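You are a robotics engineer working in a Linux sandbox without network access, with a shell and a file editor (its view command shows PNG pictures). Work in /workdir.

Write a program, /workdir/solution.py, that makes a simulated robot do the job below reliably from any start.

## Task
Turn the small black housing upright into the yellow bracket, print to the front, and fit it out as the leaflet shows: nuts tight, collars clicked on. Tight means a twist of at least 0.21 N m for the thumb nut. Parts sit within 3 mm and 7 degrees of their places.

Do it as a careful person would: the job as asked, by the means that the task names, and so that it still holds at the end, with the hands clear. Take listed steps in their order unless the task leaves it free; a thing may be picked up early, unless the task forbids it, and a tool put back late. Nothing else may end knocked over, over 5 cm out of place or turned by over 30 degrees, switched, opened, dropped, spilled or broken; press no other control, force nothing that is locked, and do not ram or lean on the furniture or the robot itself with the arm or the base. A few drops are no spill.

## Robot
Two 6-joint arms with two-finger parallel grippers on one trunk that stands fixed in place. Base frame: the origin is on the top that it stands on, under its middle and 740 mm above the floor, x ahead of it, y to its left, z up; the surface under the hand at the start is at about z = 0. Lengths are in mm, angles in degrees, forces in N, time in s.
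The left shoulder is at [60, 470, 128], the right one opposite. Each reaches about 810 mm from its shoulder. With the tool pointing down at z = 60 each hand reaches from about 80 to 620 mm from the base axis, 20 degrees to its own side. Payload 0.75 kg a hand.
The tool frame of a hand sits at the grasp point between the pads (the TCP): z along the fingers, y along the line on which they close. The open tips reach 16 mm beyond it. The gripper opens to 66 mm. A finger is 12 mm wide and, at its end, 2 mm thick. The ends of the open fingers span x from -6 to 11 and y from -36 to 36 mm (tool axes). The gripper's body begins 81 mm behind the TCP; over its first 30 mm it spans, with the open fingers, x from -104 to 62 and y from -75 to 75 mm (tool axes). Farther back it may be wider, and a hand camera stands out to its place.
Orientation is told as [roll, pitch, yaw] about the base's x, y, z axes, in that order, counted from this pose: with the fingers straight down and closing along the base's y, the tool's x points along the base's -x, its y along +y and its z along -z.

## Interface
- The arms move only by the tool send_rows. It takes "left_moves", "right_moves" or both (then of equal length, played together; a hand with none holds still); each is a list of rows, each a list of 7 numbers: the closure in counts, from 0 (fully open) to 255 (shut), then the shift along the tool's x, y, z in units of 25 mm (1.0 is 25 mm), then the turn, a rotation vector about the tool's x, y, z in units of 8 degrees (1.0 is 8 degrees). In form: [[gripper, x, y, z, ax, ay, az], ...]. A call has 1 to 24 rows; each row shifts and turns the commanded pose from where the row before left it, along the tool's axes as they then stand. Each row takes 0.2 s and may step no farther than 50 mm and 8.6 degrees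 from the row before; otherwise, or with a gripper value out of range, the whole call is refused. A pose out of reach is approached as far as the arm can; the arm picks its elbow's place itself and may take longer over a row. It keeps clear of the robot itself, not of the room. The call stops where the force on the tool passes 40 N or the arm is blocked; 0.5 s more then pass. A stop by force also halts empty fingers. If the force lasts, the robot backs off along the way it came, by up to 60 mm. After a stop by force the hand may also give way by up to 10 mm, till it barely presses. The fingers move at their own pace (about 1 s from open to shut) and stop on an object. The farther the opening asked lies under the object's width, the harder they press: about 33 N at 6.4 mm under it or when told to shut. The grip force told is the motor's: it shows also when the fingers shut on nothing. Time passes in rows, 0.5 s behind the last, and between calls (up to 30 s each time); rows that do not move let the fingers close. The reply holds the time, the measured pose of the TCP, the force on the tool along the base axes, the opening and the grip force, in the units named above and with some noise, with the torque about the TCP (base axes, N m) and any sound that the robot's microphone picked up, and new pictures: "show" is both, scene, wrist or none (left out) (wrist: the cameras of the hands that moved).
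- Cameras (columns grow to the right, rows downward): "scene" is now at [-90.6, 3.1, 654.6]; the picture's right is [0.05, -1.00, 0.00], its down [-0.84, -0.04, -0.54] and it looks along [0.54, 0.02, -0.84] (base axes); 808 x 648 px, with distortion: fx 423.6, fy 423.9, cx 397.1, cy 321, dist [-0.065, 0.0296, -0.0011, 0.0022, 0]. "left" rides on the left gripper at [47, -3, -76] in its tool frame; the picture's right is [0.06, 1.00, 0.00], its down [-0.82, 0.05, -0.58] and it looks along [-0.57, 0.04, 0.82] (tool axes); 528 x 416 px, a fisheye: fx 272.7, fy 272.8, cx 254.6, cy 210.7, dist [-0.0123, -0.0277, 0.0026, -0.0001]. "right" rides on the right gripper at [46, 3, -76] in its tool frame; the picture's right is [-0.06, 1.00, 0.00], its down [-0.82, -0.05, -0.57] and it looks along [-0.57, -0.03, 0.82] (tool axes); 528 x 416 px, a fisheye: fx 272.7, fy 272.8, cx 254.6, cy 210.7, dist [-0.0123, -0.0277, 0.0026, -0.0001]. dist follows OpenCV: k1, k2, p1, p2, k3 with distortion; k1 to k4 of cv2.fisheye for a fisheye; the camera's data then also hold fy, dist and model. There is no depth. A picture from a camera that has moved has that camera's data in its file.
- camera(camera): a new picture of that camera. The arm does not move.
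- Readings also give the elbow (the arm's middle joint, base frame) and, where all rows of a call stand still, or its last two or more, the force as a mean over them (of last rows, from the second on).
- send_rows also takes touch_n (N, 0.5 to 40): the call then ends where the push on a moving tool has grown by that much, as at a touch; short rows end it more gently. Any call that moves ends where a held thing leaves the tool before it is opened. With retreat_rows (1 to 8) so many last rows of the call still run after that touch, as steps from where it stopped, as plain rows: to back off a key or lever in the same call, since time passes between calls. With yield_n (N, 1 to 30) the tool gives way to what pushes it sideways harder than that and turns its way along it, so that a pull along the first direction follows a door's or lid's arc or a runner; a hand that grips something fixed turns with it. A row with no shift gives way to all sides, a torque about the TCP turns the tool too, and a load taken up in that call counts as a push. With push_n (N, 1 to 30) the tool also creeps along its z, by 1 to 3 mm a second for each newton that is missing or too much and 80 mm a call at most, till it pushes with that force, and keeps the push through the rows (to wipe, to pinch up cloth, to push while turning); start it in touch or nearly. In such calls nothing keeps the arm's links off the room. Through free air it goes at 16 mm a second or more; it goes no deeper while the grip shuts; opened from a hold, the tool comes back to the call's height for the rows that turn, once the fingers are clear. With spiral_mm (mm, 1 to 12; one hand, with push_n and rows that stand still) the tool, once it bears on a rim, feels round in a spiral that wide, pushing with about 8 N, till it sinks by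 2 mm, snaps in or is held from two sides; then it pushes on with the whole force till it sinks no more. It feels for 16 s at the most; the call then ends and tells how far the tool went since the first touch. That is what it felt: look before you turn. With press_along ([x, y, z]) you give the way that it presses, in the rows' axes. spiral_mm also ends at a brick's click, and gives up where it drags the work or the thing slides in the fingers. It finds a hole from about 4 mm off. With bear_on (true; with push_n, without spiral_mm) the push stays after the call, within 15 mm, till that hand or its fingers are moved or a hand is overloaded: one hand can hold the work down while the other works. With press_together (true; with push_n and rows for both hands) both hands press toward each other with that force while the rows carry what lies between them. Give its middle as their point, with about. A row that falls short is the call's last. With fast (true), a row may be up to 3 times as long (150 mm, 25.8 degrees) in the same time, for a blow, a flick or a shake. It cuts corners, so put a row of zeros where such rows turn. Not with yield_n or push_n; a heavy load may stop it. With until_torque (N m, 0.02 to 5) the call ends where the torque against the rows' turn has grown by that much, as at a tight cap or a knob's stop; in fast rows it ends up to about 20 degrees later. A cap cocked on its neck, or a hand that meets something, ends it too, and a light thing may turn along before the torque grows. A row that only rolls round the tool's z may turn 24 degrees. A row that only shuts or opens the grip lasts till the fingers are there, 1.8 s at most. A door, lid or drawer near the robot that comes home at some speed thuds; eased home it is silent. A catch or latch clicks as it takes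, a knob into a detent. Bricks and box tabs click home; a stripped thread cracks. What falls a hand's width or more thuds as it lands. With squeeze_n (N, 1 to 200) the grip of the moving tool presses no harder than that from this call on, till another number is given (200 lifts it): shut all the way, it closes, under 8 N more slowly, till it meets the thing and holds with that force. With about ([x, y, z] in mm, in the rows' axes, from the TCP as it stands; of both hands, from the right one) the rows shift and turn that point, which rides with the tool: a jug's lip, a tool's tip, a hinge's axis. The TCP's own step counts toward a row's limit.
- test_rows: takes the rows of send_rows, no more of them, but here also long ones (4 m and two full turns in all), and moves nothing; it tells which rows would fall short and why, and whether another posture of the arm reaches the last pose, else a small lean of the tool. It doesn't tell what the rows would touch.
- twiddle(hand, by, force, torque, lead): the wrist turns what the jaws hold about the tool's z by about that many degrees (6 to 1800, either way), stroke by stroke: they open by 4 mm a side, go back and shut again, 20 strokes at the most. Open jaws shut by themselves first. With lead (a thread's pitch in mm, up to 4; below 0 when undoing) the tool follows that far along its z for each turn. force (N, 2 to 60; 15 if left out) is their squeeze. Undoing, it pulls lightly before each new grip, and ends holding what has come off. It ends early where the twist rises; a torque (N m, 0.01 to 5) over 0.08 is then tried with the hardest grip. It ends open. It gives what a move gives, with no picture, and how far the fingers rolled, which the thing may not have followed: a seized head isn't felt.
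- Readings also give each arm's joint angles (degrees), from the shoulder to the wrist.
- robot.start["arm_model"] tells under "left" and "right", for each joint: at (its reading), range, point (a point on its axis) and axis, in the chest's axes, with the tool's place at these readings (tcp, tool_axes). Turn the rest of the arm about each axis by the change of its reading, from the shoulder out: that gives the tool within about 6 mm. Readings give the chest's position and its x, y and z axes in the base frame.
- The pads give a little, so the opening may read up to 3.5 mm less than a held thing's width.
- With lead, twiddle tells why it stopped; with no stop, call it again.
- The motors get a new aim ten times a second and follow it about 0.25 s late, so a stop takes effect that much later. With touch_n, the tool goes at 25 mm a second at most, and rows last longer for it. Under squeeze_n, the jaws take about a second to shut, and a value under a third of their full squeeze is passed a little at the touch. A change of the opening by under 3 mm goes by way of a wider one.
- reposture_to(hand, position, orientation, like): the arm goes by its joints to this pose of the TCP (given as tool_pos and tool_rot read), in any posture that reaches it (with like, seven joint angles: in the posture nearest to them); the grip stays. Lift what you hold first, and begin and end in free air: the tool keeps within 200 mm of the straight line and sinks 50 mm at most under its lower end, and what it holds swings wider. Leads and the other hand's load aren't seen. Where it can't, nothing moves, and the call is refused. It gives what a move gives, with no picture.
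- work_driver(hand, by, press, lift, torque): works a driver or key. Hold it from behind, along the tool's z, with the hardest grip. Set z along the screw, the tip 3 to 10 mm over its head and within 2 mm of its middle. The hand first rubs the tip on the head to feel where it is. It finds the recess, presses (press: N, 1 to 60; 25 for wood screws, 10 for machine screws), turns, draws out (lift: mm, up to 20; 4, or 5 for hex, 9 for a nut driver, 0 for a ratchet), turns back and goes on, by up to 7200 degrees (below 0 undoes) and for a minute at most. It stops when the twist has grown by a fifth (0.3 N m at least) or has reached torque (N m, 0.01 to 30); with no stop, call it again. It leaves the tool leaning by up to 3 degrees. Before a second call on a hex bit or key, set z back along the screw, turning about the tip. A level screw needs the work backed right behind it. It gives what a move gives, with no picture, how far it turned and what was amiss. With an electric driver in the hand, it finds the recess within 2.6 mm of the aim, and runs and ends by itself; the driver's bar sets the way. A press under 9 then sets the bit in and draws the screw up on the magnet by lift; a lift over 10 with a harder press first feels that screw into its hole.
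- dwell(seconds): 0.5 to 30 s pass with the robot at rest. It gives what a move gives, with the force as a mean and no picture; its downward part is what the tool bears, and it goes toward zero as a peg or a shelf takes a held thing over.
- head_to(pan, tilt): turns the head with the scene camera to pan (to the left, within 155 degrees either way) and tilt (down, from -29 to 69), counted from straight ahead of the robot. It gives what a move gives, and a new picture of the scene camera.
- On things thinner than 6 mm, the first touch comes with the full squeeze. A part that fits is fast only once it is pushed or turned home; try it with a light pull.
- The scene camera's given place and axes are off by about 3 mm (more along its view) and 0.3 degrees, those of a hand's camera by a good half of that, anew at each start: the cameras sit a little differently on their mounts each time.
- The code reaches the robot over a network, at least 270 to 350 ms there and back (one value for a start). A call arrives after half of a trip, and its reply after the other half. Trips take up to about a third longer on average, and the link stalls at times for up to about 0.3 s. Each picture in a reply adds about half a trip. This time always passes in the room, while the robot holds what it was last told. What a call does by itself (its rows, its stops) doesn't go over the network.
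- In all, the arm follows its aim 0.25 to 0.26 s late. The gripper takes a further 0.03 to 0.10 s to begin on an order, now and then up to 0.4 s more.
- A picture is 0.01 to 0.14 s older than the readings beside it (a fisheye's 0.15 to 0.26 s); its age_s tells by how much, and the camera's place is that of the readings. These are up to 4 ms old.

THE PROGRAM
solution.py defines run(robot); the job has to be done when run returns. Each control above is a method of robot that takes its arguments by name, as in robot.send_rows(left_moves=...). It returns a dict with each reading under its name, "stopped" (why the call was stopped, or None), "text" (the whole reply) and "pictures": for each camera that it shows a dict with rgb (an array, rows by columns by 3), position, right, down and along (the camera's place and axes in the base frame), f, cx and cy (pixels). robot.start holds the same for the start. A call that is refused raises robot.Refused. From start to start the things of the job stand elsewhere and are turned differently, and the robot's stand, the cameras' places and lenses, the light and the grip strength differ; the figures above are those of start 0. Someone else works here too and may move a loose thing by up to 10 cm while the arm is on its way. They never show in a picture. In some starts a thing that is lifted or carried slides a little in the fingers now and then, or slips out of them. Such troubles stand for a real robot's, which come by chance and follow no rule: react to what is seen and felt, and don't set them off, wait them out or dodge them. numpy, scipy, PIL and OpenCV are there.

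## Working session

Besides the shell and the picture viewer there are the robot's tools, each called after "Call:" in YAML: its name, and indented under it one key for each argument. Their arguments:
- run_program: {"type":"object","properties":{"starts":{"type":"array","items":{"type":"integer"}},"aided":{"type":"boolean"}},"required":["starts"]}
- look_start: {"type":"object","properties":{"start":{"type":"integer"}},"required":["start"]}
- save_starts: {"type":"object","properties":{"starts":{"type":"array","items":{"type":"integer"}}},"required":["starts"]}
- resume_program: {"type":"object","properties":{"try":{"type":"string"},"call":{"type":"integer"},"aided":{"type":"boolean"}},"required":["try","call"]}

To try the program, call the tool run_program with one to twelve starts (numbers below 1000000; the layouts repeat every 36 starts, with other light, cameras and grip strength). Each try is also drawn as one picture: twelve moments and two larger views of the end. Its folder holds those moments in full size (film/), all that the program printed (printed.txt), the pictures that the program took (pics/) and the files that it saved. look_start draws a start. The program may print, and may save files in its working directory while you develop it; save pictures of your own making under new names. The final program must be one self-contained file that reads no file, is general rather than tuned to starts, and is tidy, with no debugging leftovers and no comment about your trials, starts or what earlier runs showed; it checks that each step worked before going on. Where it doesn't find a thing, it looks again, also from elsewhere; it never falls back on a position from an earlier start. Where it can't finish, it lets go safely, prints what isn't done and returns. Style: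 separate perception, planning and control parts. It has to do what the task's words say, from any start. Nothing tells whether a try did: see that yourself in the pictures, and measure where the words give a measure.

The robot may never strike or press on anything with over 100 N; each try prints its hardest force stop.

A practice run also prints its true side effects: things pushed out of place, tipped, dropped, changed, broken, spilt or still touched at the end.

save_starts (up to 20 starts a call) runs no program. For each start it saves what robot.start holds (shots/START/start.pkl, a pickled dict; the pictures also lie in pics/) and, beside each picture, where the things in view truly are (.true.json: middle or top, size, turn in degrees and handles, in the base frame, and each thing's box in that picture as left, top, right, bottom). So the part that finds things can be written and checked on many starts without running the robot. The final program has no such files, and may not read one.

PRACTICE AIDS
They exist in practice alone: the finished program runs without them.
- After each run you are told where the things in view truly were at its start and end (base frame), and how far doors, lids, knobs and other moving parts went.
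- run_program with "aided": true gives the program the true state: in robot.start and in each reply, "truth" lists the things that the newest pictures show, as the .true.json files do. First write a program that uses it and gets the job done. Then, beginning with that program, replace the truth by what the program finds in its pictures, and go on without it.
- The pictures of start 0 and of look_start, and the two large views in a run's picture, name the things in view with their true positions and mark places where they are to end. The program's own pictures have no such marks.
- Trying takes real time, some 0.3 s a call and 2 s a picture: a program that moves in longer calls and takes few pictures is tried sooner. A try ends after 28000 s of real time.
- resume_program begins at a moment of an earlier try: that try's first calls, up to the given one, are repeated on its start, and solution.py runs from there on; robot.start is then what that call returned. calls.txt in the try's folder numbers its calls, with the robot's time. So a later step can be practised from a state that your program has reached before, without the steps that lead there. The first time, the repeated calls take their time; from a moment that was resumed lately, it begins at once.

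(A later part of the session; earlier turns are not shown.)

```bash
cd /workdir/dev; cat src/00_head.py src/15_things.py src/25_locate.py
```

```text
"""Assemble the cable guide: housing, toe clamps, thumb nuts, spring, slider, spouts and collars.

Lengths are in mm, angles in degrees, poses are 4 x 4 matrices in the base frame.
The file has four parts: geometry, perception, planning and control.
"""
import copy
import itertools
from contextlib import suppress
from dataclasses import dataclass, field
from functools import partial

import cv2
import numpy as np
from scipy.spatial import ConvexHull
from scipy.spatial.distance import cdist
from scipy.spatial.transform import Rotation

# ======================================================================================
# Geometry: poses and the shapes of the things
# ======================================================================================

UP = np.array([0.0, 0.0, 1.0])


def unit(v):
    v = np.asarray(v, float)
    return v / (np.linalg.norm(v, axis=-1, keepdims=True) + 1e-12)


def turn(vector):
    """Rotation matrix of a rotation vector."""
    return cv2.Rodrigues(np.radians(np.asarray(vector, float)))[0]


def turn_vector(matrix):
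    return Rotation.from_matrix(matrix).as_rotvec(degrees=True)


def pose(position=(0, 0, 0), rotation=np.eye(3)):
    out = np.eye(4)
    out[:3, :3], out[:3, 3] = rotation, position
    return out


def inverse(frame):
    return pose(-frame[:3, :3].T @ frame[:3, 3], frame[:3, :3].T)


def carry(frame, points):
    """Points given in a frame, in the frame's parent."""
    return np.asarray(points, float) @ frame[:3, :3].T + frame[:3, 3]


def shifted(frame, by):
    return pose(frame[:3, 3] + by, frame[:3, :3])


def nudge(step, pivot):
    """Rigid motion of a shift step[:3] and a turn step[3:] about a pivot."""
    rotation = turn(step[3:])
    return pose(pivot + step[:3] - rotation @ pivot, rotation)


def difference(goal, start):
    """Shift and turn, along the base axes, that lead from one pose to another."""
    return np.r_[goal[:3, 3] - start[:3, 3], turn_vector(goal[:3, :3] @ start[:3, :3].T)]


def displaced(frame, step):
    return pose(frame[:3, 3] + step[:3], turn(step[3:]) @ frame[:3, :3])


def heading(vector):
    return float(np.degrees(np.arctan2(vector[1], vector[0])))


def angle_between(a, b):
    return float(np.degrees(np.arccos(np.clip(unit(a) @ unit(b), -1, 1))))


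def wrapped(angle):
    return (angle + 180) % 360 - 180


# The bracket's frame: origin under its middle, FRONT toward -x. The housing's frame: origin in the
# middle of its underside, print toward -x, tall tower toward +y.
POCKET_FLOOR = 12.0
WALL_TOP = 52.0
PEDESTAL_TOP = 60.6
STUD_Y, STUD_TOP = 105.1, 89.6
TALL_MOUTH = np.array([0.0, 30.0, 174.0])
SHORT_MOUTH = np.array([0.0, -30.0, 118.8])
CLAMP_HOLE = 18.0
FINGER_TIP = 16.0
TIP = np.array([3.0, 0.0, FINGER_TIP])  # the middle between the finger tips, in the tool frame
FULL_OPENING = 66.0
CAMERA = np.array([47.0, 0.0, -76.0])  # roughly, in the tool frame
SIGHT = np.array([-0.38, 0.0, 0.92])   # a line of sight from there that passes well clear of the fingers


def bracket_shape():
    solids = [prism(rectangle(-50, 50, -135, 135), 2.5, 12.2, 'yellow')]
    for s in (-1, 1):
        solids += [prism(rectangle(-15.6, 15.6, s * 66, s * 122.1), 12.2, PEDESTAL_TOP, 'yellow'),
                   prism(rectangle(-24.4, 24.4, s * 52, s * 64.6), 12.2, WALL_TOP, 'yellow'),
                   prism(rectangle(s * 20.4, s * 24.4, -52, 52), 12.2, WALL_TOP - 0.1, 'yellow'),
                   cylinder(3.65, PEDESTAL_TOP, STUD_TOP, 'steel', 'steel', y=s * STUD_Y)]
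        for t in (-1, 1):
            solids += [spot(4.5, 12.2, 'steel', s * 120, t * 36.4),
                       prism(rectangle(t * 12, t * 15.7, s * 67.4, s * 78.2), PEDESTAL_TOP, 65, 'yellow')]
    return Shape(solids, 4)


def housing_shape():
    wide, thick = 49.5, 18.7
    belly = arc(wide - 5.5, 5.5, 5.5, 270, 360, 4) + rectangle(-wide, wide, 0, 84.3)[2:] + arc(35 - wide, 35, 35, 180, 270, 9)
    solids = [slab(belly, -thick, thick, 'black'),
              slab(rectangle(-63.5, 63.5, 39.8, 47.3), -8.5, 8.5, 'black'),
              slab(rectangle(-40.1, 38.9, 46, 78.8), -thick - 0.02, 0.1 - thick, 'orange', 'orange')]
    for _, y, z in (TALL_MOUTH, SHORT_MOUTH):
        solids += [prism(rounded(-18.4, 18.4, y - 19.7, y + 19.7, 2.5), 84.3, z - 14.7, 'black'),
                   cylinder(15.25, z - 14.7, z, 'black', y=y), spot(12.25, z, 'hole', y)]
    for s, z in ((1, 63), (1, 91), (1, 142), (-1, 63), (-1, 91)):
        solids.append(slab(rectangle(s * (wide - 1), s * (wide + 1.8), z - 6, z + 6), -7.3, 7.3, 'orange', 'orange'))
    return Shape(solids, 3)


def foot_plates(shoulders):
    return Shape([prism(arc(x, y, 109.7, 22.5, 382.5, 8), 0, 10.4, 'black') for x, y, _ in shoulders], 6)


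def robot_shape(shoulders):
    """The post of the scene camera and the feet of the arms."""
    solids = [cylinder(50, 0, 45, 'grey'), cylinder(42, 45, 85, 'grey'),
              Solid([(x, y, 85) for x, y in arc(-4, 0, 25, count=12)], [(x, y, 600) for x, y in arc(-131, 0, 25, count=12)], 'grey')]
    for x, y, _ in shoulders:
        solids += [cylinder(72, 10, 80, 'black', y=y, x=x), cylinder(58, 80, 160, 'black', y=y, x=x),
                   prism(rectangle(x - 240, x - 50, y - 52, y + 52), 0, 80, 'black')]
    return Shape(solids + foot_plates(shoulders).solids, 50)


def wall_shape(x):
    return Shape([prism(rectangle(x, x + 300, -900, 900), 0, 600, 'grey')], 300)


def finger_shape(opening):
    """Both fingers in the tool frame."""
    solids = []
    for s in (-1, 1):
        def at(x, y, z):
            return x, s * (opening / 2 + y), z
        solids += [Solid([at(8.3, 0.5, FINGER_TIP), at(-1.7, 0.5, FINGER_TIP), at(-1.7, 2.2, FINGER_TIP), at(8.3, 2.2, FINGER_TIP)],
                         [at(20.3, 5, -45), at(-25, 7.3, -45), at(-25, 29.5, -45), at(20.3, 29.5, -45)], 'finger'),
                   prism(rectangle(-25, 25, s * (opening / 2 + 7.5), s * (opening / 2 + 45)), -75, -45, 'finger')]
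    return Shape(solids, 3)


def ring_shape(radius, height, bore, colour, inside):
    return Shape([cylinder(radius, 0, height, colour), spot(bore, height, inside)], 3)


STANDING, LYING, HEAD_DOWN = (0, 0, 0), (0, 90, 0), (0, 180, 0)


@dataclass(frozen=True, eq=False)
class Kind:
    """A sort of thing. Its frame has the origin in the middle of its underside."""
    name: str
    colour: str
    shape: Shape
    height: float
    radius: float              # of a circle round it, seen from above
    width: float = 0.0         # between the fingers
    grip: tuple = (0, 0, 0)    # the point that the finger tips go to
    round: bool = True
    rests: tuple = (STANDING,)  # the ways it may rest on the table, as turns from the way it is fitted
    depth_doubt: float = 1.2   # how well its size in a hand's picture tells its distance
    lying_grip: tuple = None   # the point by which it is moved as it lies, if not its middle
    swing: float = 0.0         # how far down it may swing from the fingers by its own weight
    face: Shape = None         # the part of it that shows its colour, if not all of it does

    @property
    def middle(self):
        return self.height / 2 * UP

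    def resting(self, rest, place=(0, 0)):
        """Its pose on the table, with its middle over a place."""
        rotation = turn(rest)
        lowest = 0.0 if rest == STANDING else min((solid.corners @ rotation[2]).min() for solid in self.shape.solids)
        return pose([*(place[:2] - (rotation @ self.middle)[:2]), -lowest], rotation)


# The leaflet stands like a tent. Its frame: origin under the middle of its lower front edge, print toward -x.
LEAFLET = Kind('leaflet', 'paper', Shape([Solid([(x, y, 0) for x, y in rectangle(0, 193, -210, 210)],
                                                [(x, y, 265) for x, y in rectangle(132, 138, -210, 210)], 'white')], 10), 0, 230, round=False)
BRACKET = Kind('bracket', 'yellow', bracket_shape(), STUD_TOP, 144, round=False)
HOUSING = Kind('housing', 'black', housing_shape(), 174, 64, 41.5, (0, 30, 128), round=False,
               rests=(STANDING, LYING, (0, -90, 0), (-96.9, 0, 0), (103.8, 0, 0)), lying_grip=(0, -30, 98), swing=130)
CLAMP = Kind('toe clamp', 'grey', Shape([prism(rectangle(-34, 34, -11, 11), 0, 12, 'steel', 'shade'),
                                         spot(5.4, 12, 'hole', x=CLAMP_HOLE)], 2), 12, 36, 22, (16, 0, 4), round=False,
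             face=Shape([prism(rectangle(-34, 34, -11, 11), 9, 12, 'steel')], 10))
NUT = Kind('thumb nut', 'yellow', Shape([cylinder(8, 0, 6, 'brass'), cylinder(14.6, 6, 16, 'brass'), spot(4.6, 16, 'thread')], 3, rough=0.4),
           16, 15, 30, (0, 0, 4), rests=(STANDING, LYING, HEAD_DOWN), depth_doubt=3.0)
SPRING = Kind('spring', 'green', ring_shape(10.2, 45, 6.5, 'green', 'green side'), 45, 11, 21, (0, 0, 32), rests=(STANDING, LYING))
SLIDER = Kind('slider', 'grey', ring_shape(11, 14, 6, 'white', 'white side'), 14, 11, 22, (0, 0, 7.5), rests=(STANDING, LYING))
SPOUT = Kind('hose spout', 'grey', Shape([cylinder(11, 0, 14, 'grey'), cylinder(15.5, 14, 17, 'grey'), cylinder(10.2, 17, 50, 'grey'),
                                          spot(7, 50, 'hole')], 3, rough=0.2), 50, 16, 20, (0, 0, 30), rests=(STANDING, (0, 99.1, 0)))
COLLAR = Kind('collar', 'orange', Shape([Tube(20, 16, 0, 17, 'orange'), Tube(20, 11.55, 17, 20.5, 'orange')], 3), 20.5, 20, 40, (0, 0, 8),
              rests=(STANDING, LYING, HEAD_DOWN))
PARTS = (HOUSING, CLAMP, NUT, SPRING, SLIDER, SPOUT, COLLAR)


@dataclass(eq=False)
class Thing:
    kind: Kind
    pose: np.ndarray

    @property
    def body(self):
        return self.kind.shape, self.pose

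    @property
    def middle(self):
        return carry(self.pose, self.kind.middle)

    @property
    def top(self):
        return max(carry(self.pose, solid.corners)[:, 2].max() for solid in self.kind.shape.solids)

    @property
    def spins_freely(self):
        """Whether it looks the same however it is turned on the table."""
        return self.kind.round and abs(self.pose[2, 2]) > 0.9

    def resembles(self, other):
        """Whether another is of the same kind and at about the same place."""
        return self.kind is other.kind and np.linalg.norm(self.middle - other.middle) < 15

    def turned(self, angle):
        return Thing(self.kind, nudge(np.r_[0, 0, 0, angle * UP], self.middle) @ self.pose)


def fit_resting(picture, thing, others, search):
    """Fits a thing that rests on the table; its height is left a little free, for the camera's is not sure."""
    spread = [1 + search / 4, 1 + search / 4, 1.5, 0.3, 0.3, 0.01 if thing.spins_freely else 3.0]
    return fit_edges(picture, [thing.body], others, thing.middle, spread, search, depth_doubt=1.5 * thing.kind.depth_doubt)


def fit_held(picture, kind, in_hand, others):
    """The pose in the hand of a thing that may have slid down or turned about the fingers' line, and its score."""
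    axes = np.kron(np.eye(2), picture.tool[:3, :3])
    snug, turned = (axes @ np.diag(spread) ** 2 @ axes.T for spread in ([0.8, 0.3, 0.7, 0.5, 1.5, 0.5], [2, 0.4, 3, 0.7, 6, 0.7]))
    slid = snug + np.diag([0, 0, 2.5, 0, 0, 0]) ** 2
    trials = [(0.0, 0, 0, snug)] + [(0.03 + 0.004 * slide, slide, 0, slid) for slide in (3, 7, 11, 15)]
    trials += [(0.1 + 0.004 * slide + 0.002 * abs(angle), slide, angle, turned)
               for slide in (0, 8) for angle in sorted(np.linspace(-88, 88, 17), key=abs) if kind.swing or abs(angle) < 50]
    best = (-np.inf, in_hand, 0.0)
    for oddness, slide, angle, doubt in trials:
        if best[0] > (0.6 if doubt is turned else 0.82):
            break
        start = shifted(picture.tool @ nudge(np.r_[0, 0, 0, 0, angle, 0], TIP / 2) @ in_hand, -slide * UP)
        fit = fit_edges(picture, [(kind.shape, start)], others, carry(picture.tool, TIP / 2), doubt,
                        search=12 if doubt is turned else 5, depth_doubt=kind.depth_doubt)
        strain = np.sqrt(fit.step @ np.linalg.solve(doubt, fit.step))
        best = max(best, (fit.score - oddness - 0.04 * max(0, strain - 1), inverse(picture.tool) @ fit.motion @ start, fit.score),
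                   key=lambda trial: trial[0])
    return best[1:]


def fit_fingers(picture, opening, doubt):
    """Fits the open fingers in a picture whose pose is given in the tool frame."""
    fingers, best = [(finger_shape(opening), pose())], None
    starts = itertools.product((0, -3, 3), repeat=3) if doubt[1, 1] > 1 else [(0, 0, 0)]
    for start in sorted(starts, key=np.linalg.norm):
        fit = fit_edges(picture, fingers, [], TIP, doubt, clear=0, start=np.r_[start, 0, 0, 0])
        best = fit if best is None or fit.score > best.score else best
        if best.score > 0.75:
            break
    return best


def correct_scene_camera(picture, shoulders):
    """Corrects the scene camera's pose by the arms' foot plates in its picture."""
    fit = fit_edges(picture, [(foot_plates(shoulders), pose())], [(robot_shape(shoulders), pose([0, 0, -0.1]))], picture.pose[:3, 3],
                    [3, 3, 5, 0.3, 0.3, 0.3], search=8)
    if fit.score > 0.5:
        picture.pose = inverse(fit.motion) @ picture.pose


def fit_seat(picture, base, seat, others):
    """Fits the part of a thing around a point at which another is to go in or on."""
    return fit_edges(picture, [(base.kind.shape.around(seat, 38), base.pose)], others, carry(base.pose, seat),
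                     [1.5, 1.5, 0.3, 0.1, 0.1, 0.01 if base.spins_freely else 0.7], search=6, reaches=(3, 2.5, 2))
```

```bash
cd /workdir/dev; cat lg.sh; for r in 031_start170 031_start120 031_start110 031_start119; do echo == $r; grep -nE "TROUBLE|PLAN .*nut|TIGHT|NOT IN" ../runs/$r/log.txt | cut -c1-220; done
```

```text
#!/bin/bash
# lg.sh run from to : compact log
awk -v a=$2 -v b=$3 '{n=substr($1,2)+0; if (n>=a && n<=b) print}' /workdir/runs/$1/log.txt | grep -v -E "${4:-XXXX}" | sed -E 's/array\(//g; s/\)//g; s/  +/ /g; s/([0-9]\.[0-9])[0-9]{3,}/\1/g; s/\[ /[/g' | cut -c1-${5:-200}
== 031_start170
187:[185] PLAN right thumb nut [ 168.8 -206.6    0. ] [('right', array([30.,  0.,  0.]), array([ 154.1, -104.9,   80.1]), 5)]
241:[257] TIGHT 0.4411430016858756 2181.9842636439457
246:[261] PLAN left thumb nut [ 117.5 -352.8    0. ] [('right', array([60., 32.,  0.]), array([250.,  40.,   0.]), 21), ('left', array([-60.,  12.,  -0.]), array([154. , 105.3,  80.1]), 8)]
257:[272] TROUBLE fit the left thumb nut the thumb nut has slipped out of the fingers
260:[277] PLAN left thumb nut [ 120.6 -353.2    0. ] [('right', array([75., 32., -0.]), array([250.,  40.,   0.]), 20), ('left', array([-60.,  12.,  -0.]), array([154. , 105.3,  80.1]), 8)]
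274:[297] PLAN left thumb nut [251.2  42.6   0. ] [('left', array([75., 12., -0.]), array([154. , 105.3,  80.1]), 8)]
358:[425] TIGHT 0.37305174490046517 2188.7155356992616
== 031_start120
202:[193] PLAN right thumb nut [  60.1 -243.     0. ] [('right', array([90.,  0.,  0.]), array([154. , -55.1,  80.1]), 4)]
263:[274] TIGHT 0.5033064409721932 2213.5080450343453
268:[278] PLAN left thumb nut [ 128.9 -209.5    0. ] [('right', array([75.,  0.,  0.]), array([290.,  20.,   0.]), 4), ('left', array([-60., -12.,   0.]), array([154.2, 155.1,  80.1]), 7)]
278:[288] TROUBLE fit the left thumb nut the thumb nut has slipped out of the fingers
281:[293] PLAN left thumb nut [ 140.4 -210.9    0. ] [('right', array([75.,  0.,  0.]), array([290.,  20.,   0.]), 4), ('left', array([-60., -12.,   0.]), array([154.2, 155.1,  80.1]), 7)]
297:[314] PLAN left thumb nut [289.9  20.4   0. ] [('left', array([-45., -12.,   0.]), array([154.2, 155.1,  80.1]), 7)]
398:[462] TIGHT 0.35538661130911214 2194.143669843247
== 031_start110
79:[62] TROUBLE fit the housing the housing has slipped out of the fingers
93:[79] TROUBLE fit the housing the housing has slipped out of the fingers
228:[216] PLAN right thumb nut [ 242.3 -346.6    0. ] [('right', array([30.,  0.,  0.]), array([ 304.4, -154.9,   80.1]), 4)]
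308:[309] TIGHT 0.46899434959885666 2188.119012891292
313:[313] PLAN left thumb nut [ 146.2 -377.9    0. ] [('right', array([45., 32.,  0.]), array([304.2,  55.3,  80.1]), 24)]
332:[336] TROUBLE fit the left thumb nut the thumb nut has shifted too far in the fingers
377:[429] TROUBLE fit the left thumb nut a thumb nut is not to be seen
417:[509] TROUBLE fit the left thumb nut a thumb nut is not to be seen
459:[592] TROUBLE fit the left thumb nut a thumb nut is not to be seen
499:[673] TROUBLE fit the left thumb nut a thumb nut is not to be seen
543:[761] TROUBLE fit the left thumb nut a thumb nut is not to be seen
583:[842] TROUBLE fit the left thumb nut a thumb nut is not to be seen
== 031_start119
188:[180] PLAN right thumb nut [ 210.3 -237.5    0. ] [('right', array([60.,  0.,  0.]), array([ 304.7, -155.8,   80.1]), 4)]
247:[259] TIGHT 0.5356098903186444 2196.625584335004
252:[263] PLAN left thumb nut [ 323.3 -416.     0. ] [('right', array([30., 32.,  0.]), array([305. ,  54.4,  80.1]), 19)]
327:[326] NOT IN left thumb nut
391:[426] TIGHT 0.423430318835694 2240.3206086677883
491:[534] NOT IN short spout
510:[554] NOT IN short spout
528:[572] NOT IN short spout
545:[589] NOT IN short spout
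546:[590] TROUBLE fit the short spout it does not go in
578:[628] NOT IN short spout
595:[644] NOT IN short spout
652:[705] NOT IN tall spout
```

```bash
cd /workdir/dev; ./lg.sh 031_start170 261 297 "localise" 190; echo; ./lg.sh 031_start120 278 293 localise 190; echo; ./lg.sh 031_start110 313 345 localise 190
```

```text
[261] SURVEY collar[343. -319.] collar[229. -216.] mb nut[118. -353.] spring[258. -79.] spout[274. -28.] spout[251. -322.] slider[301. 66.] [374.8 1.2]
[261] PLAN left thumb nut [117.5 -352.8 0. ] [('right', [60., 32., 0.], [250., 40., 0.], 21, ('left', [-60., 12., -0.], [154. , 105.3, 80.1], 8]
[264] silhouettes [0.86]
[264] edges [(1.0, 61, [0.1, -0.5, 0.2, -0. , 0. , -0. ]]
[264] measure thumb nut [1.5 0.9 0.2 -0. 0. -0. ]
[265] lower 12 [2.1 -0.8 0.6] [0. -0.1 0.3]
[266] lower 4 [0. -1.1 0.4] [-0.2 0.1 0.2]
[267] lower 0 [-1.3 -2.5 -0.4] [-0.1 0.1 0.1]
[268] lower 0 [-1.3 -2.5 -0.6] [0. 0.7 0. ]
[270] closed 28.7 [0.1 2.8 0.7 0.8 -0.2 -0.3]
[272] ! stopped in row 1 (right hand: the held thing left the tool; the commanded pose is now the measured one
[272] TROUBLE fit the left thumb nut the thumb nut has slipped out of the fingers
[277] patch [125. -359.2] thumb nut 0.89
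[277] SURVEY collar[343. -319.] collar[229. -216.] mb nut[121. -353.] spring[258. -79.] spout[274. -28.] spout[251. -322.] slider[301. 66.] [374.8 1.2]
[277] PLAN left thumb nut [120.6 -353.2 0. ] [('right', [75., 32., -0.], [250., 40., 0.], 20, ('left', [-60., 12., -0.], [154. , 105.3, 80.1], 8]
[280] silhouettes [0.86, 0.86, 0.65, 0.87]
[280] edges [(1.0, 61, [-0.1, -0.6, 0.2, -0. , 0. , -0. ], (1.0, 61, [-0.1, -0.6, 0.2, -0. , 0. , -0. ], (0.81, 36, [-0.1, -0.5, 0.2, -0. , -0. , -0. ]]
[280] measure thumb nut [1.3 0.8 0.2 -0. 0. -0. ]
[281] lower 12 [0.8 -0.6 -0. ] [0.3 0.1 0.4]
[282] lower 4 [0. 0.9 -0.2] [-0.1 0.2 0.4]
[283] lower 0 [0.1 -0.1 0.8] [0. 0.2 -0.5]
[285] closed 28.6 [-0.1 -0. -0.9 0.1 -0.3 -0.4]
[290] load 0.73 [0.2 0. 0.1] [-0. -0.1 0. ]
[291] lower 14 [-1.6 -1.7 -0.2] [0.5 0.3 -0.1]
[292] lower 6 [1.4 0.3 2.2] [-0.3 0.1 0. ]
[294] down [1.2 2.6 0.9 0.7 -0.3 -0.2] [-0.5, -0.6, 3.7]
[297] PLAN left thumb nut [251.2 42.6 0. ] [('left', [75., 12., -0.], [154. , 105.3, 80.1], 8]

[278] SURVEY collar[380. -176.] collar[292. -291.] mb nut[129. -209.] spring[227. 342.] spout[183. -152.] spout[338. 251.] slider[330. 150.] [407.2 84.8]
[278] PLAN left thumb nut [128.9 -209.5 0. ] [('right', [75., 0., 0.], [290., 20., 0.], 4, ('left', [-60., -12., 0.], [154.2, 155.1, 80.1], 7]
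[281] silhouettes [0.94]
[281] edges [(0.91, 62, [-0.2, -0.1, 0.2, 0. , -0. , 0. ]]
[281] measure thumb nut [-0.2 -1.5 0.2 0. -0. 0. ]
[282] lower 12 [-0.5 -0.4 -1. ] [-0.3 0.3 -0. ]
[283] lower 4 [-1.6 0.5 0.1] [-0.3 -0.2 -0. ]
[284] lower 0 [-0.7 -0.5 -0.6] [-0.1 0.3 -0. ]
[286] closed 28.7 [0.4 1.2 1.3 0.4 -0.1 -0.1]
[288] ! stopped in row 1 (right hand: the held thing left the tool; the commanded pose is now the measured one
[288] TROUBLE fit the left thumb nut the thumb nut has slipped out of the fingers
[293] patch [144.9 -215.1] thumb nut 0.87
[293] SURVEY collar[380. -176.] collar[292. -291.] mb nut[140. -211.] spring[227. 342.] spout[183. -152.] spout[338. 251.] slider[330. 150.] [407.2 84.8]
[293] PLAN left thumb nut [140.4 -210.9 0. ] [('right', [75., 0., 0.], [290., 20., 0.], 4, ('left', [-60., -12., 0.], [154.2, 155.1, 80.1], 7]

[313] SURVEY collar[351. -404.] collar[464. -354.] mb nut[146. -378.] spring[367. 347.] spout[60. -116.] spout[376. -325.] slider[414. 321.] [566.7 19.8]
[313] PLAN left thumb nut [146.2 -377.9 0. ] [('right', [45., 32., 0.], [304.2, 55.3, 80.1], 24]
[316] silhouettes [0.76]
[316] edges [(1.0, 65, [0.2, 0. , 0.2, -0. , 0. , -0. ]]
[316] measure thumb nut [0.2 1.4 0.2 -0. 0. -0. ]
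[317] lower 12 [0.1 0.8 -0.2] [0.2 0.1 -0.1]
[318] lower 4 [-1.2 -0.7 -0.7] [0.2 0.1 -0.1]
[319] lower 0 [0. -0.4 0.2] [-0.1 -0.1 0.3]
[321] closed 28.3 [-0. 0.7 -0.2 -0.1 -0. 0.3]
[326] load 0.69 [-5.6 -0.3 -1.1] [0. -45.3 -0.1]
[329] load 0.95 [-0.2 0.2 -0. ] [-0.1 -8.1 0. ]
[332] load 0.98 [-0. 0.1 -0. ] [-0. -0.2 -0. ]
[333] lower 27.5 [-0.5 0.4 1. ] [0.2 -0. -0.2]
[334] lower 21.5 [0.3 0.4 -0.2] [0.2 0.2 -0.1]
[336] load 0.95 [0. 0. -0.] [0. -0. 0.1]
[336] TROUBLE fit the left thumb nut the thumb nut has shifted too far in the fingers
[340] ! heard: thud
[345] SURVEY collar[464. -354.] collar[351. -404.] spring[367. 347.] spout[60. -116.] spout[378. -327.] slider[414. 321.] [566.7 21.3]
[345] SEARCH [400. -40. 10.] 87
```

```bash
cd /workdir/dev; ./lg.sh 031_start119 263 345 "localise" 170; echo ......; ./lg.sh 031_start119 505 715 "localise|lower" 170
```

```text
[263] SURVEY collar[425. -262.] collar[472. -390.] mb nut[323. -416.] spring[382. 306.] spout[132. -268.] spout[475. 106.] slider[405. 354.] [560.7 -172.3]
[263] PLAN left thumb nut [323.3 -416. 0. ] [('right', [30., 32., 0.], [305. , 54.4, 80.1], 19]
[266] silhouettes [0.64]
[266] edges [(0.98, 58, [-0.3, 0.9, 0.4, -0. , 0. , -0. ]]
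[266] measure thumb nut [-0.3 -0.5 0.4 -0. 0. -0. ]
[267] lower 12 [1.1 -0.2 1.7] [0.1 -0.2 0.1]
[268] lower 4 [0.6 -0.2 0.2] [-0. 0. 0.1]
[269] lower 0 [0. -0.1 -0.4] [0.1 -0.1 0.1]
[271] closed 28.4 [-0.1 -0.1 0.3 0.1 0.1 0.1]
[276] load 0.67 [-0.1 0. -0.1] [-0. 0.4 0. ]
[277] lower 27.5 [0.5 -0.3 -5.8] [-0.9 0. -0.5]
[278] lower 21.5 [0.2 1.1 -2. ] [0.2 0.1 0.2]
[280] load 0.62 [-0. 0.1 -0. ] [0. 0.2 0.1]
[281] lower 16.5 [0.5 0.4 1.6] [0.1 0. 0.5]
[282] lower 12.5 [0.6 -0.4 0.2] [-0.3 -0. 0.1]
[283] lower 8.7 [0.8 -0.4 1. ] [-0.3 0.7 -0.2]
[283] feel 0 [0.8 -0.4 9.7] F [-0.5, 1.4, 9.8]
[284] lower 4.2 [1.9 -0.3 4.8] [0.4 1.1 -0.2]
[284] feel 0 [1.9 -0.3 9. ] F [-0.8, 2.8, 13.2]
[286] lower 4.1 [-0.6 -1. 2.8] [-0.1 0. 0.3]
[286] feel 1 [-0.6 -1. 7. ] F [-4.0, -4.0, 3.8]
[288] lower 8.1 [0.7 0.6 1. ] [0.1 0.4 0. ]
[288] feel 2 [0.1 1.1 9.2] F [-0.2, 2.1, 5.8]
[289] lower 3.7 [2. 0.6 5.4] [0.3 0.9 0.1]
[289] feel 2 [1.4 1.1 9.1] F [-1.5, 0.1, 12.5]
[291] lower 8.7 [1.8 2.4 3.7] [0.4 0.1 0.2]
[291] feel 3 [1.9 1.3 12.5] F [2.0, 9.4, -1.1]
[293] lower 16.5 [-0.1 -0.4 -0.4] [-0.7 -0.2 -0.3]
[293] feel 4 [0.8 0.7 16.2] F [0.2, -3.4, -1.0]
[294] lower 10.7 [-0.3 -0.2 0.6] [-1.1 -0.3 -0.5]
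[294] feel 4 [0.6 0.9 11.3] F [-0.8, -1.9, 0.3]
[295] lower 4.3 [1. 1.3 5.1] [-0.8 0.2 -0.4]
[295] feel 4 [1.8 2.4 9.4] F [0.0, 2.8, 6.5]
[297] lower 12.3 [-0.1 -0.7 -0.7] [-0.1 0.1 -0.2]
[297] feel 5 [-1.7 -1. 11.6] F [1.9, 7.9, -0.4]
[298] lower 6.1 [0.2 0.1 3.3] [1. 0.3 0.2]
[298] feel 5 [-1.4 -0.2 9.4] F [2.9, 6.8, 1.6]
[299] lower 2.3 [0.3 -0.8 5.3] [2. 0.7 1.2]
[299] feel 5 [-1.3 -1.1 7.6] F [2.2, 4.4, 0.0]
[301] lower 7.5 [-1.2 -0.1 0.3] [-0.3 -0.3 -0.1]
[301] feel 6 [0.3 -1.1 7.9] F [-3.1, -7.4, 0.1]
[302] lower 2.3 [-1.2 0.1 5.4] [-0.3 -0.2 -0.1]
[302] feel 6 [0.3 -0.9 7.8] F [-4.1, -5.2, 5.9]
[304] lower 7.4 [0. 0. 2.6] [-0.3 0.6 -0.4]
[304] feel 7 [-0.5 1.9 10. ] F [0.8, -0.9, 5.6]
[305] lower 4.5 [0.4 0.5 5.2] [0. 0.7 0.1]
[305] feel 7 [-0.1 2.4 9.8] F [0.2, 2.4, 12.5]
[307] lower 8.7 [-0.1 0.7 1.9] [0.3 0. 0. ]
[307] feel 8 [-1.1 -1.2 10.6] F [1.6, 7.4, 0.1]
[308] lower 5.1 [-0.3 -0.1 2.2] [0.3 0.1 0.2]
[308] feel 8 [-1.2 -1.9 7.3] F [1.5, 6.7, -0.7]
[309] lower 0.3 [0.1 0.3 2.7] [0.9 0.3 0.5]
[309] feel 8 [-0.9 -1.6 3.1] F [-0.1, 5.3, 0.0]
[310] lower -2.0 [0.1 0.4 5.1] [1.1 0.3 0.6]
[310] feel 8 [-0.9 -1.5 3.1] F [-1.8, 4.5, 2.5]
[312] lower 5.1 [2.8 1.4 3.7] [0.4 0.8 0.2]
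[312] feel 9 [4.9 2.2 8.9] F [-0.9, 1.9, 9.3]
[314] lower 7.9 [0.2 0.1 2.4] [0.2 0.2 0.3]
[314] feel 10 [-2. 1.1 10.3] F [1.8, 7.1, 1.6]
[315] lower 4.7 [0.5 0.8 5.4] [0.6 0.4 0.7]
[315] feel 10 [-1.7 1.7 10.2] F [1.3, 7.0, 3.5]
[317] lower 6.3 [-0.3 -0.3 1.9] [0.2 0. 0.2]
[317] feel 11 [0.7 -2.6 8.2] F [1.6, 5.8, -1.4]
[318] lower 2.7 [-0.2 0.8 5.1] [1. 0.1 0.4]
[318] feel 11 [0.9 -1.5 7.9] F [0.6, 7.1, 0.0]
[320] lower 8.6 [-0.4 0.4 1.2] [-0.1 -0.1 -0.2]
[320] feel 12 [0.4 3. 9.9] F [0.2, -2.9, 2.1]
[321] lower 4.3 [0.8 1.1 5.3] [0.1 0.4 -0.3]
[321] feel 12 [1.6 3.6 9.6] F [-0.5, 1.8, 7.4]
[323] lower 9.8 [-1.2 -1.1 1. ] [0. -0.1 0.2]
[323] feel 13 [-3.6 -2.5 10.9] F [1.4, 7.7, -0.6]
[324] lower 5.3 [0.2 -0.9 4.5] [0.6 0.5 0.6]
[324] feel 13 [-2.2 -2.3 9.9] F [1.0, 6.8, -0.3]
[326] NOT IN left thumb nut
[330] load 0.62 [0.3 -0.1 0.1] [-0. 0.1 -0.1]
[331] lower 27.5 [1.4 0.9 0.3] [0.2 -0.1 -0.1]
[332] lower 21.5 [-0.9 -0.6 -2.9] [-0.3 0.3 -0.2]
[334] load 0.63 [0.6 0. 0.3] [0. -0.5 0. ]
[335] lower 16.5 [-0.4 -1.5 -0. ] [-0.4 0.2 0.1]
[336] lower 12.5 [-0.6 0.6 -0.3] [0.2 0.3 0.1]
[337] lower 8.2 [-0.1 0.4 1.3] [0.8 0.3 0.5]
[337] feel 0 [-0.1 0.4 9.5] F [2.3, 6.9, 1.9]
[338] lower 4.0 [0.5 0.3 5. ] [1.4 0.6 1. ]
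[338] feel 0 [0.5 0.3 9.1] F [2.0, 5.1, 3.4]
[340] lower 6.8 [-0.1 -0.9 -3.1] [-0.4 -0.3 -0.2]
[340] feel 1 [-0.1 -0.9 3.7] F [-0.1, -0.6, 1.3]
[341] lower -1.7 [-1.3 -1.7 1. ] [-0.5 0.4 -0.2]
[341] feel 1 [-1.3 -1.7 -0.8] F [-3.5, -2.5, 11.4]
[344] load 0.73 [-0. -0.1 -0.1] [-0. 0.3 -0.1]
[344] home [-2.3 -1.6 -0.8 -0.6 -1.3 -0. ]
......
[505] confirm slider True
[505] TASK fit the short spout t 1061.4 cpu 170
[508] SURVEY collar[472. -390.] collar[425. -262.] spout[132. -268.] spout[475. 106.] [560.7 -172.3]
[508] PLAN short spout [132.2 -268.1 0. ] [('right', [75., 0., 0.], [304.5, -80.8, 116.8], 4]
[511] silhouettes [0.94]
[511] edges [(0.84, 112, [-0.3, -0.9, 0.4, -0. , -0.1, -0. ]]
[511] measure hose spout [-1.6 0.3 0.4 -0. -0.1 -0. ]
[516] closed 19.3 [-1. -0.2 -0. -0.4 0. 0.5]
[520] load 0.78 [0. 0. 0.1] [-0.1 -1. 0. ]
[520] seat 0.66 57 [1.6 -1. 0. 0. -0. 0.1]
[524] load 0.77 [0. 0. 0.1] [0. -1. 0.]
[524] seat 0.71 46 [1.6 -1. 0. 0. -0. 0.2]
[528] tip 0 [-5.1 0.9 0.8] F [1.6, 1.8, 4.7]
[529] tip 0 [-4.3 0.7 0.8] F [2.1, 5.3, 4.5]
[530] tip 0 [-1.7 -0.1 0.7] F [1.9, 6.0, 3.2]
[531] tip 0 [-0.4 -0.6 0.7] F [0.6, 6.6, 2.6]
[532] tip 0 [2.3 -1.7 0.6] F [2.7, 8.3, 3.0]
[533] tip 0 [4.7 -1.6 0.3] F [0.3, 8.0, 2.5]
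[533] tipped 0 [4.7 -1.6 0.3] F [0.3, 8.0, 2.5]
[534] NOT IN short spout
[538] load 0.91 [-5.8 0. -0.4] [0.1 -21.6 0. ]
[541] load 0.93 [-0.1 0. -0. ] [0.1 -0.2 0. ]
[541] seat 0.15 27 [-0.2 0.3 -0. 0. 0. 0.1]
[545] load 0.9 [-0.1 -0. 0. ] [0.1 -0.2 0. ]
[545] seat 0.2 25 [0.2 0.7 -0. 0. -0. -0.1]
[549] tip -2 [-5.3 -1.1 -0.8] F [1.6, 4.3, 1.7]
[550] tip -2 [-4.2 -0.9 -0.6] F [2.6, 4.8, 2.8]
[551] tip -2 [-1.3 -1.3 -0.6] F [3.3, 6.3, 5.9]
[552] tip -2 [1.7 -1.9 -0.2] F [3.5, 5.6, 4.5]
[553] tip -2 [4.3 -1.6 -0.2] F [2.3, 4.4, 3.2]
[553] tipped -2 [4.3 -1.6 -0.2] F [2.3, 4.4, 3.2]
[554] NOT IN short spout
[558] load 0.88 [-0.1 0. 0. ] [0. 0.1 0. ]
[558] seat 0.13 15 [-1.6 -0.1 0. -0. 0. -0.1]
[562] load 0.91 [-0.1 0.1 0.1] [0.1 0.1 0. ]
[562] seat 0.19 29 [-0.6 -0.9 0. -0. 0. 0.1]
[566] tip 2 [-6.3 1.1 -0.6] F [2.6, 5.7, 3.1]
[567] tip 2 [-4.9 0.7 -0.2] F [3.5, 6.9, 3.7]
[568] tip 2 [-2.1 0.9 -0.2] F [1.9, 4.6, 1.8]
[569] tip 2 [0.3 0.3 -0.3] F [2.3, 5.0, 4.0]
[570] tip 2 [3.7 0.2 -0.1] F [1.9, 5.7, 4.6]
[571] tip 2 [6. 0.9 -0.2] F [2.3, 4.7, 3.0]
[571] tipped 2 [6. 0.9 -0.2] F [2.3, 4.7, 3.0]
[572] NOT IN short spout
[576] load 0.94 [-0.1 0.1 0. ] [-0. 0. -0.]
[576] seat 0.08 24 [0.9 -0.9 0. -0. -0. 0. ]
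[580] load 0.93 [-0.1 0.1 0. ] [-0. 0. -0.]
[580] seat 0.24 25 [-0.6 -1.6 0. -0. 0. 0.1]
[584] tip 0 [-3.5 3.1 -0.6] F [4.4, 6.2, 5.5]
[585] tip 0 [-2.5 2.5 -0.4] F [1.0, 1.9, 1.6]
[586] tip 0 [-0.4 2.2 -0.5] F [3.3, 5.9, 4.1]
[587] tip 0 [3.3 1.6 -0.3] F [1.2, 2.3, 0.2]
[588] tip 0 [6.1 2.4 -0. ] F [1.2, 2.6, 1.2]
[588] tipped 0 [6.1 2.4 -0. ] F [1.2, 2.6, 1.2]
[589] NOT IN short spout
[590] TROUBLE fit the short spout it does not go in
[593] load 0.79 [-0. 0. -0.] [0. -0.1 0. ]
[597] down [-0.2 -2.1 -0.6 -0.3 0.1 0.1] [1.3, -0.1, 3.1]
[604] SURVEY collar[425. -262.] collar[472. -390.] spout[128. -134.] spout[475. 106.] [560.7 -172.3]
[604] PLAN short spout [128.4 -133.6 0. ] [('right', [75., 0., 0.], [304.5, -80.8, 116.8], 6]
[607] silhouettes [0.93]
[607] edges [(0.71, 107, [0.1, -0.6, 0.8, 0. , 0. , 0. ]]
[607] measure hose spout [-1.1 -0.6 0.8 0. 0. 0. ]
[612] closed 19.4 [0.3 0.4 2.3 0.2 -0. -0.4]
[616] load 0.85 [-0.3 -0.2 0. ] [0.1 -1.2 -0. ]
[616] seat 0.54 36 [0.5 0.3 -0. 0. -0. 0.3]
[620] load 0.86 [-0.1 -0.1 -0. ] [-0.1 -1. -0. ]
[620] seat 0.84 22 [0.7 1.2 0. -0. -0. 0.1]
[623] tip 0 [-5.1 0.5 2.5] F [-0.7, -1.7, -0.2]
[624] tip 0 [-3.3 -1.2 2.1] F [0.8, -0.1, 7.7]
[625] tip 0 [0.6 -1.7 2.6] F [1.9, 3.4, 10.5]
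[626] tip 0 [3.3 -0.5 2.4] F [2.3, 2.2, 8.7]
[627] tip 0 [5.9 -0.5 2.1] F [3.4, 1.6, 9.2]
[627] tipped 0 [5.9 -0.5 2.1] F [3.4, 1.6, 9.2]
[628] NOT IN short spout
[632] load 0.86 [-0.3 -0.2 0. ] [0.1 -1.2 -0. ]
[632] seat 0.64 38 [0.1 0.2 -0. 0. -0. 0.2]
[636] load 0.83 [-0.1 -0.2 -0. ] [0. -0.8 -0. ]
[636] seat 0.43 17 [0.7 0.2 -0. 0. -0. 0.1]
[639] tip -2 [-5.2 -0.8 1.6] F [-0.9, -1.8, -0.2]
[640] tip -2 [-3.8 -2.4 1.8] F [0.5, 1.0, 10.4]
[641] tip -2 [-0.5 -2.8 2.4] F [1.5, 2.0, 11.8]
[642] tip -2 [2.9 -1.5 2.6] F [1.4, 2.0, 1.4]
[643] tip -2 [5.4 -1.5 3.7] F [0.8, 1.7, 1.5]
[643] tipped -2 [5.4 -1.5 3.7] F [0.8, 1.7, 1.5]
[644] NOT IN short spout
[648] load 0.84 [-0.2 -0.2 -0. ] [0.1 -1. -0. ]
[648] seat 0.77 31 [0.7 0.9 0. 0. -0. 0.1]
[652] load 0.85 [-0.2 -0.2 -0. ] [0.1 -1.1 0. ]
[652] seat 0.71 32 [0.4 0.6 -0. 0. -0. 0.4]
[656] tip 2 [-5.6 1.9 0.9] F [-1.1, -1.6, 2.4]
[657] tip 2 [-4.4 0.7 0.2] F [2.3, 3.2, 10.8]
[658] tip 2 [-2.7 0.9 0.1] F [0.3, 1.6, 1.4]
[659] tip 2 [-2. 1.2 -8.2] F [2.8, 0.5, 5.2]
[659] tipped 2 [-2. 1.2 -8.2] F [2.8, 0.5, 5.2]
[663] load 0.83 [-0.2 -0.1 -0.1] [0.1 -1. -0. ]
[664] feel 0 [0.4 0.3 2. ] F [1.5, 3.3, 5.0]
[666] feel 1 [0.7 0.2 1.6] F [-1.7, -0.9, 11.7]
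[669] load 0.83 [-0.3 -0. -0. ] [-0.1 -2.2 -0. ]
[669] home [0.9 -0.2 1.7 -0.5 -1. 0.1]
[674] in place 0.85 112 [-0.1 -0.8 0.2 0.2 -0.4 -0. ]
[674] confirm short spout True
[674] TASK fit the tall spout t 1372.8 cpu 194
[676] SURVEY collar[425. -262.] collar[472. -390.] spout[475. 106.] [560.7 -172.3]
[676] PLAN tall spout [474.9 106.2 0. ] [('left', [60., 22., 0.], [304.6, -20.8, 172. ], 13]
[679] silhouettes [0.77]
[679] edges [(0.98, 92, [-0.7, 0.5, 0.5, 0.1, -0.2, 0. ]]
[679] measure hose spout [-0.7 -0.8 0.5 0.1 -0.2 0. ]
[684] closed 19.8 [1.9 1.3 2.1 0.7 0.7 -0.1]
[689] load 0.78 [-1.5 0.4 7.5] [-0.1 -2. -0. ]
[692] load 0.7 [-0.2 0.1 -0.1] [-0.2 -0.7 -0.1]
[692] seat 0.0 8 [0. 0. 0. 0. 0. 0.]
[696] load 0.68 [-0.2 0. -0.2] [-0.2 -0.6 -0.1]
[696] seat 0.0 9 [-0.9 -0.7 0. -0. 0. 0. ]
[700] tip 0 [-5. 0.1 -0.9] F [2.0, -4.7, 4.3]
[701] tip 0 [-3.6 1.4 -0.9] F [3.0, -5.5, 2.0]
[702] tip 0 [-2.3 1. -0.6] F [3.5, -6.4, 3.6]
[703] tip 0 [0.9 0.6 -0.3] F [2.7, -4.9, 5.4]
[704] tip 0 [5.1 0.1 -0.5] F [1.3, -3.1, 2.1]
[704] tipped 0 [5.1 0.1 -0.5] F [1.3, -3.1, 2.1]
[705] NOT IN tall spout
[709] load 0.63 [-0.5 -0.2 -0.2] [-0.1 -0.2 -0.1]
[709] seat 0.0 8 [0. 0. 0. 0. 0. 0.]
[713] load 0.6 [-0.5 -0.2 -0.3] [-0.1 -0. -0.1]
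[713] seat 0.42 12 [-0.2 0.3 0. 0. 0. -0.1]
```

```bash
cd /workdir/runs; for r in 027* 028* 029* 031*; do [ -f $r/log.txt ] && echo -n "$r: " && grep -E "tipped|TASK fit the (spring|slider|short spout|tall spout)" $r/log.txt | sed -E 's/^\[[0-9]+\] //; s/ F .*//; s/TASK fit the ([a-z ]+) t .*/| \1/; s/tipped //; s/  +/ /g; s/\[ /[/g' | tr '\n' ' ' | cut -c1-420; echo; done
```

```text
027_start111: | spring 0.0 [-0.5 -0.2 -13. ] | slider 0.0 [1.5 -1.2 -3.7] | short spout 0.0 [6.8 -1.1 -0.8] 1.8 [6.5 -1. -4.3] -1.8 [6.7 -2.1 -7. ] 0.0 [8.6 -1.1 1.1] 1.8 [7.3 -1.2 -2.9] -1.8 [7.1 -2.3 -5.9] 0.0 [1.2 -0.7 -8.3] | tall spout 0.0 [-1.8 -0.5 -13.2] 

027_start134: 
027_start76: | spring 0.0 [9.3 -0.6 0.6] 1.8 [5.4 0.7 0.3] -1.8 [9.7 -2.3 0.1] 0.0 [-3.4 -0.1 -10.8] | slider 0.0 [-1.8 -0.1 -6.9] | short spout 0.0 [-2.7 -1.6 -10.3] | tall spout 0.0 [-2.6 -0.3 -11.9] 

027_start77: | spring 0.0 [-1. -0.6 -7.2] | slider 0.0 [-1.1 0.2 -5.7] | short spout 0.0 [-1. -0.6 -6.9] | tall spout 0.0 [-1.5 0.3 -8. ] 

028_start134: 
028_start78: | spring 0 [-0.9 -0.1 -10.6] | slider 0 [0.1 -0.2 -6.1] | short spout 0 [-1. -0.5 -6.6] | tall spout 0 [0.1 -0.1 -5.9] 

028_start79: | spring 0 [-2. 0.9 -12.3] | slider 0 [-1.8 0.6 -8.7] | short spout 0 [-2.8 -0.9 -7.7] | tall spout 0 [-1.3 1.2 -7.6] 

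028_start80: | spring 0 [3.3 -1. -8.1] | slider 0 [-0.9 -0.6 -5.6] | short spout 0 [-1.4 -0.9 -8.4] | tall spout 0 [0.5 -1.6 -6.4] 

028_start81: | spring 0 [1.3 -1.1 -9.8] | slider 0 [-1.2 0.4 -5.6] | short spout 0 [1.8 -0.9 -6.1] | tall spout 0 [-1.9 -0.1 -8.4] 

029_start134: 
029_start82: | spring 0 [-0.2 0.1 -9.6] | slider 0 [-0.3 0.7 -7.5] | short spout 0 [0.3 -0.5 -8.9] | tall spout 0 [6.4 -0.2 -4.3] 

029_start83: | spring 0 [-1.2 -0.8 -12.7] | slider 0 [5.2 0.7 -1. ] 0 [-2.3 -1.2 -5.6] -2 [-1.3 -0.7 -5.7] 2 [-1.2 -1.4 -5.6] 0 [-0.5 -1.1 -5.4] 0 [1.7 -1.8 -5.8] -2 [-1.4 -2.4 -5.6] 2 [0.1 -0.5 -5.6] 0 [-0.4 -1.3 -5.5] 0 [5.9 -0.6 -1.4] 0 [9.6 -1.3 -1.3] 0 [-0.2 0.1 -8. ] | short spout 0 [-0.5 0.1 -7.6] | tall spout 0 [-3.6 0.7 -7.9] 

029_start84: | spring 0 [-1.4 0.6 -9.4] | slider 0 [-0.8 0.1 -5.8] | short spout 0 [-1.3 0.7 -8.7] | tall spout 0 [0.6 1. -5.4] 

029_start85: | spring 0 [-1.5 -0. -12.9] | slider 0 [-0.4 0.4 -5.1] | short spout 0 [-0.4 -0.4 -6.1] | tall spout 0 [-2.3 -0.5 -7.3] 

029_start86: | spring 0 [-0.8 -0.3 -7.5] | slider 0 [-1.3 0.8 -5.5] | short spout 0 [-0.8 1.7 -7.6] | tall spout 0 [-1.7 0.2 -8.4] 

031_start110: 
031_start119: | spring 0 [-1.8 -1.4 -7.1] | slider 0 [-0.3 -0.2 -6.8] | short spout 0 [4.7 -1.6 0.3] -2 [4.3 -1.6 -0.2] 2 [6. 0.9 -0.2] 0 [6.1 2.4 -0. ] 0 [5.9 -0.5 2.1] -2 [5.4 -1.5 3.7] 2 [-2. 1.2 -8.2] | tall spout 0 [5.1 0.1 -0.5] -2 [3.4 0.8 -8.7] 

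031_start120: | spring 0 [-1.4 -0.1 -14.8] | slider 0 [-0.7 -0.8 -4.7] | short spout 0 [-2.3 0. -9. ] | tall spout 0 [0. -2.4 -6.3] 

031_start170: | spring 0 [-1.6 -0.1 -5.7] | slider 0 [-0.7 0.7 -5.2] | short spout 0 [-0.3 -1.4 -8.1] | tall spout 0 [-0. -0.6 -5.6] 
```

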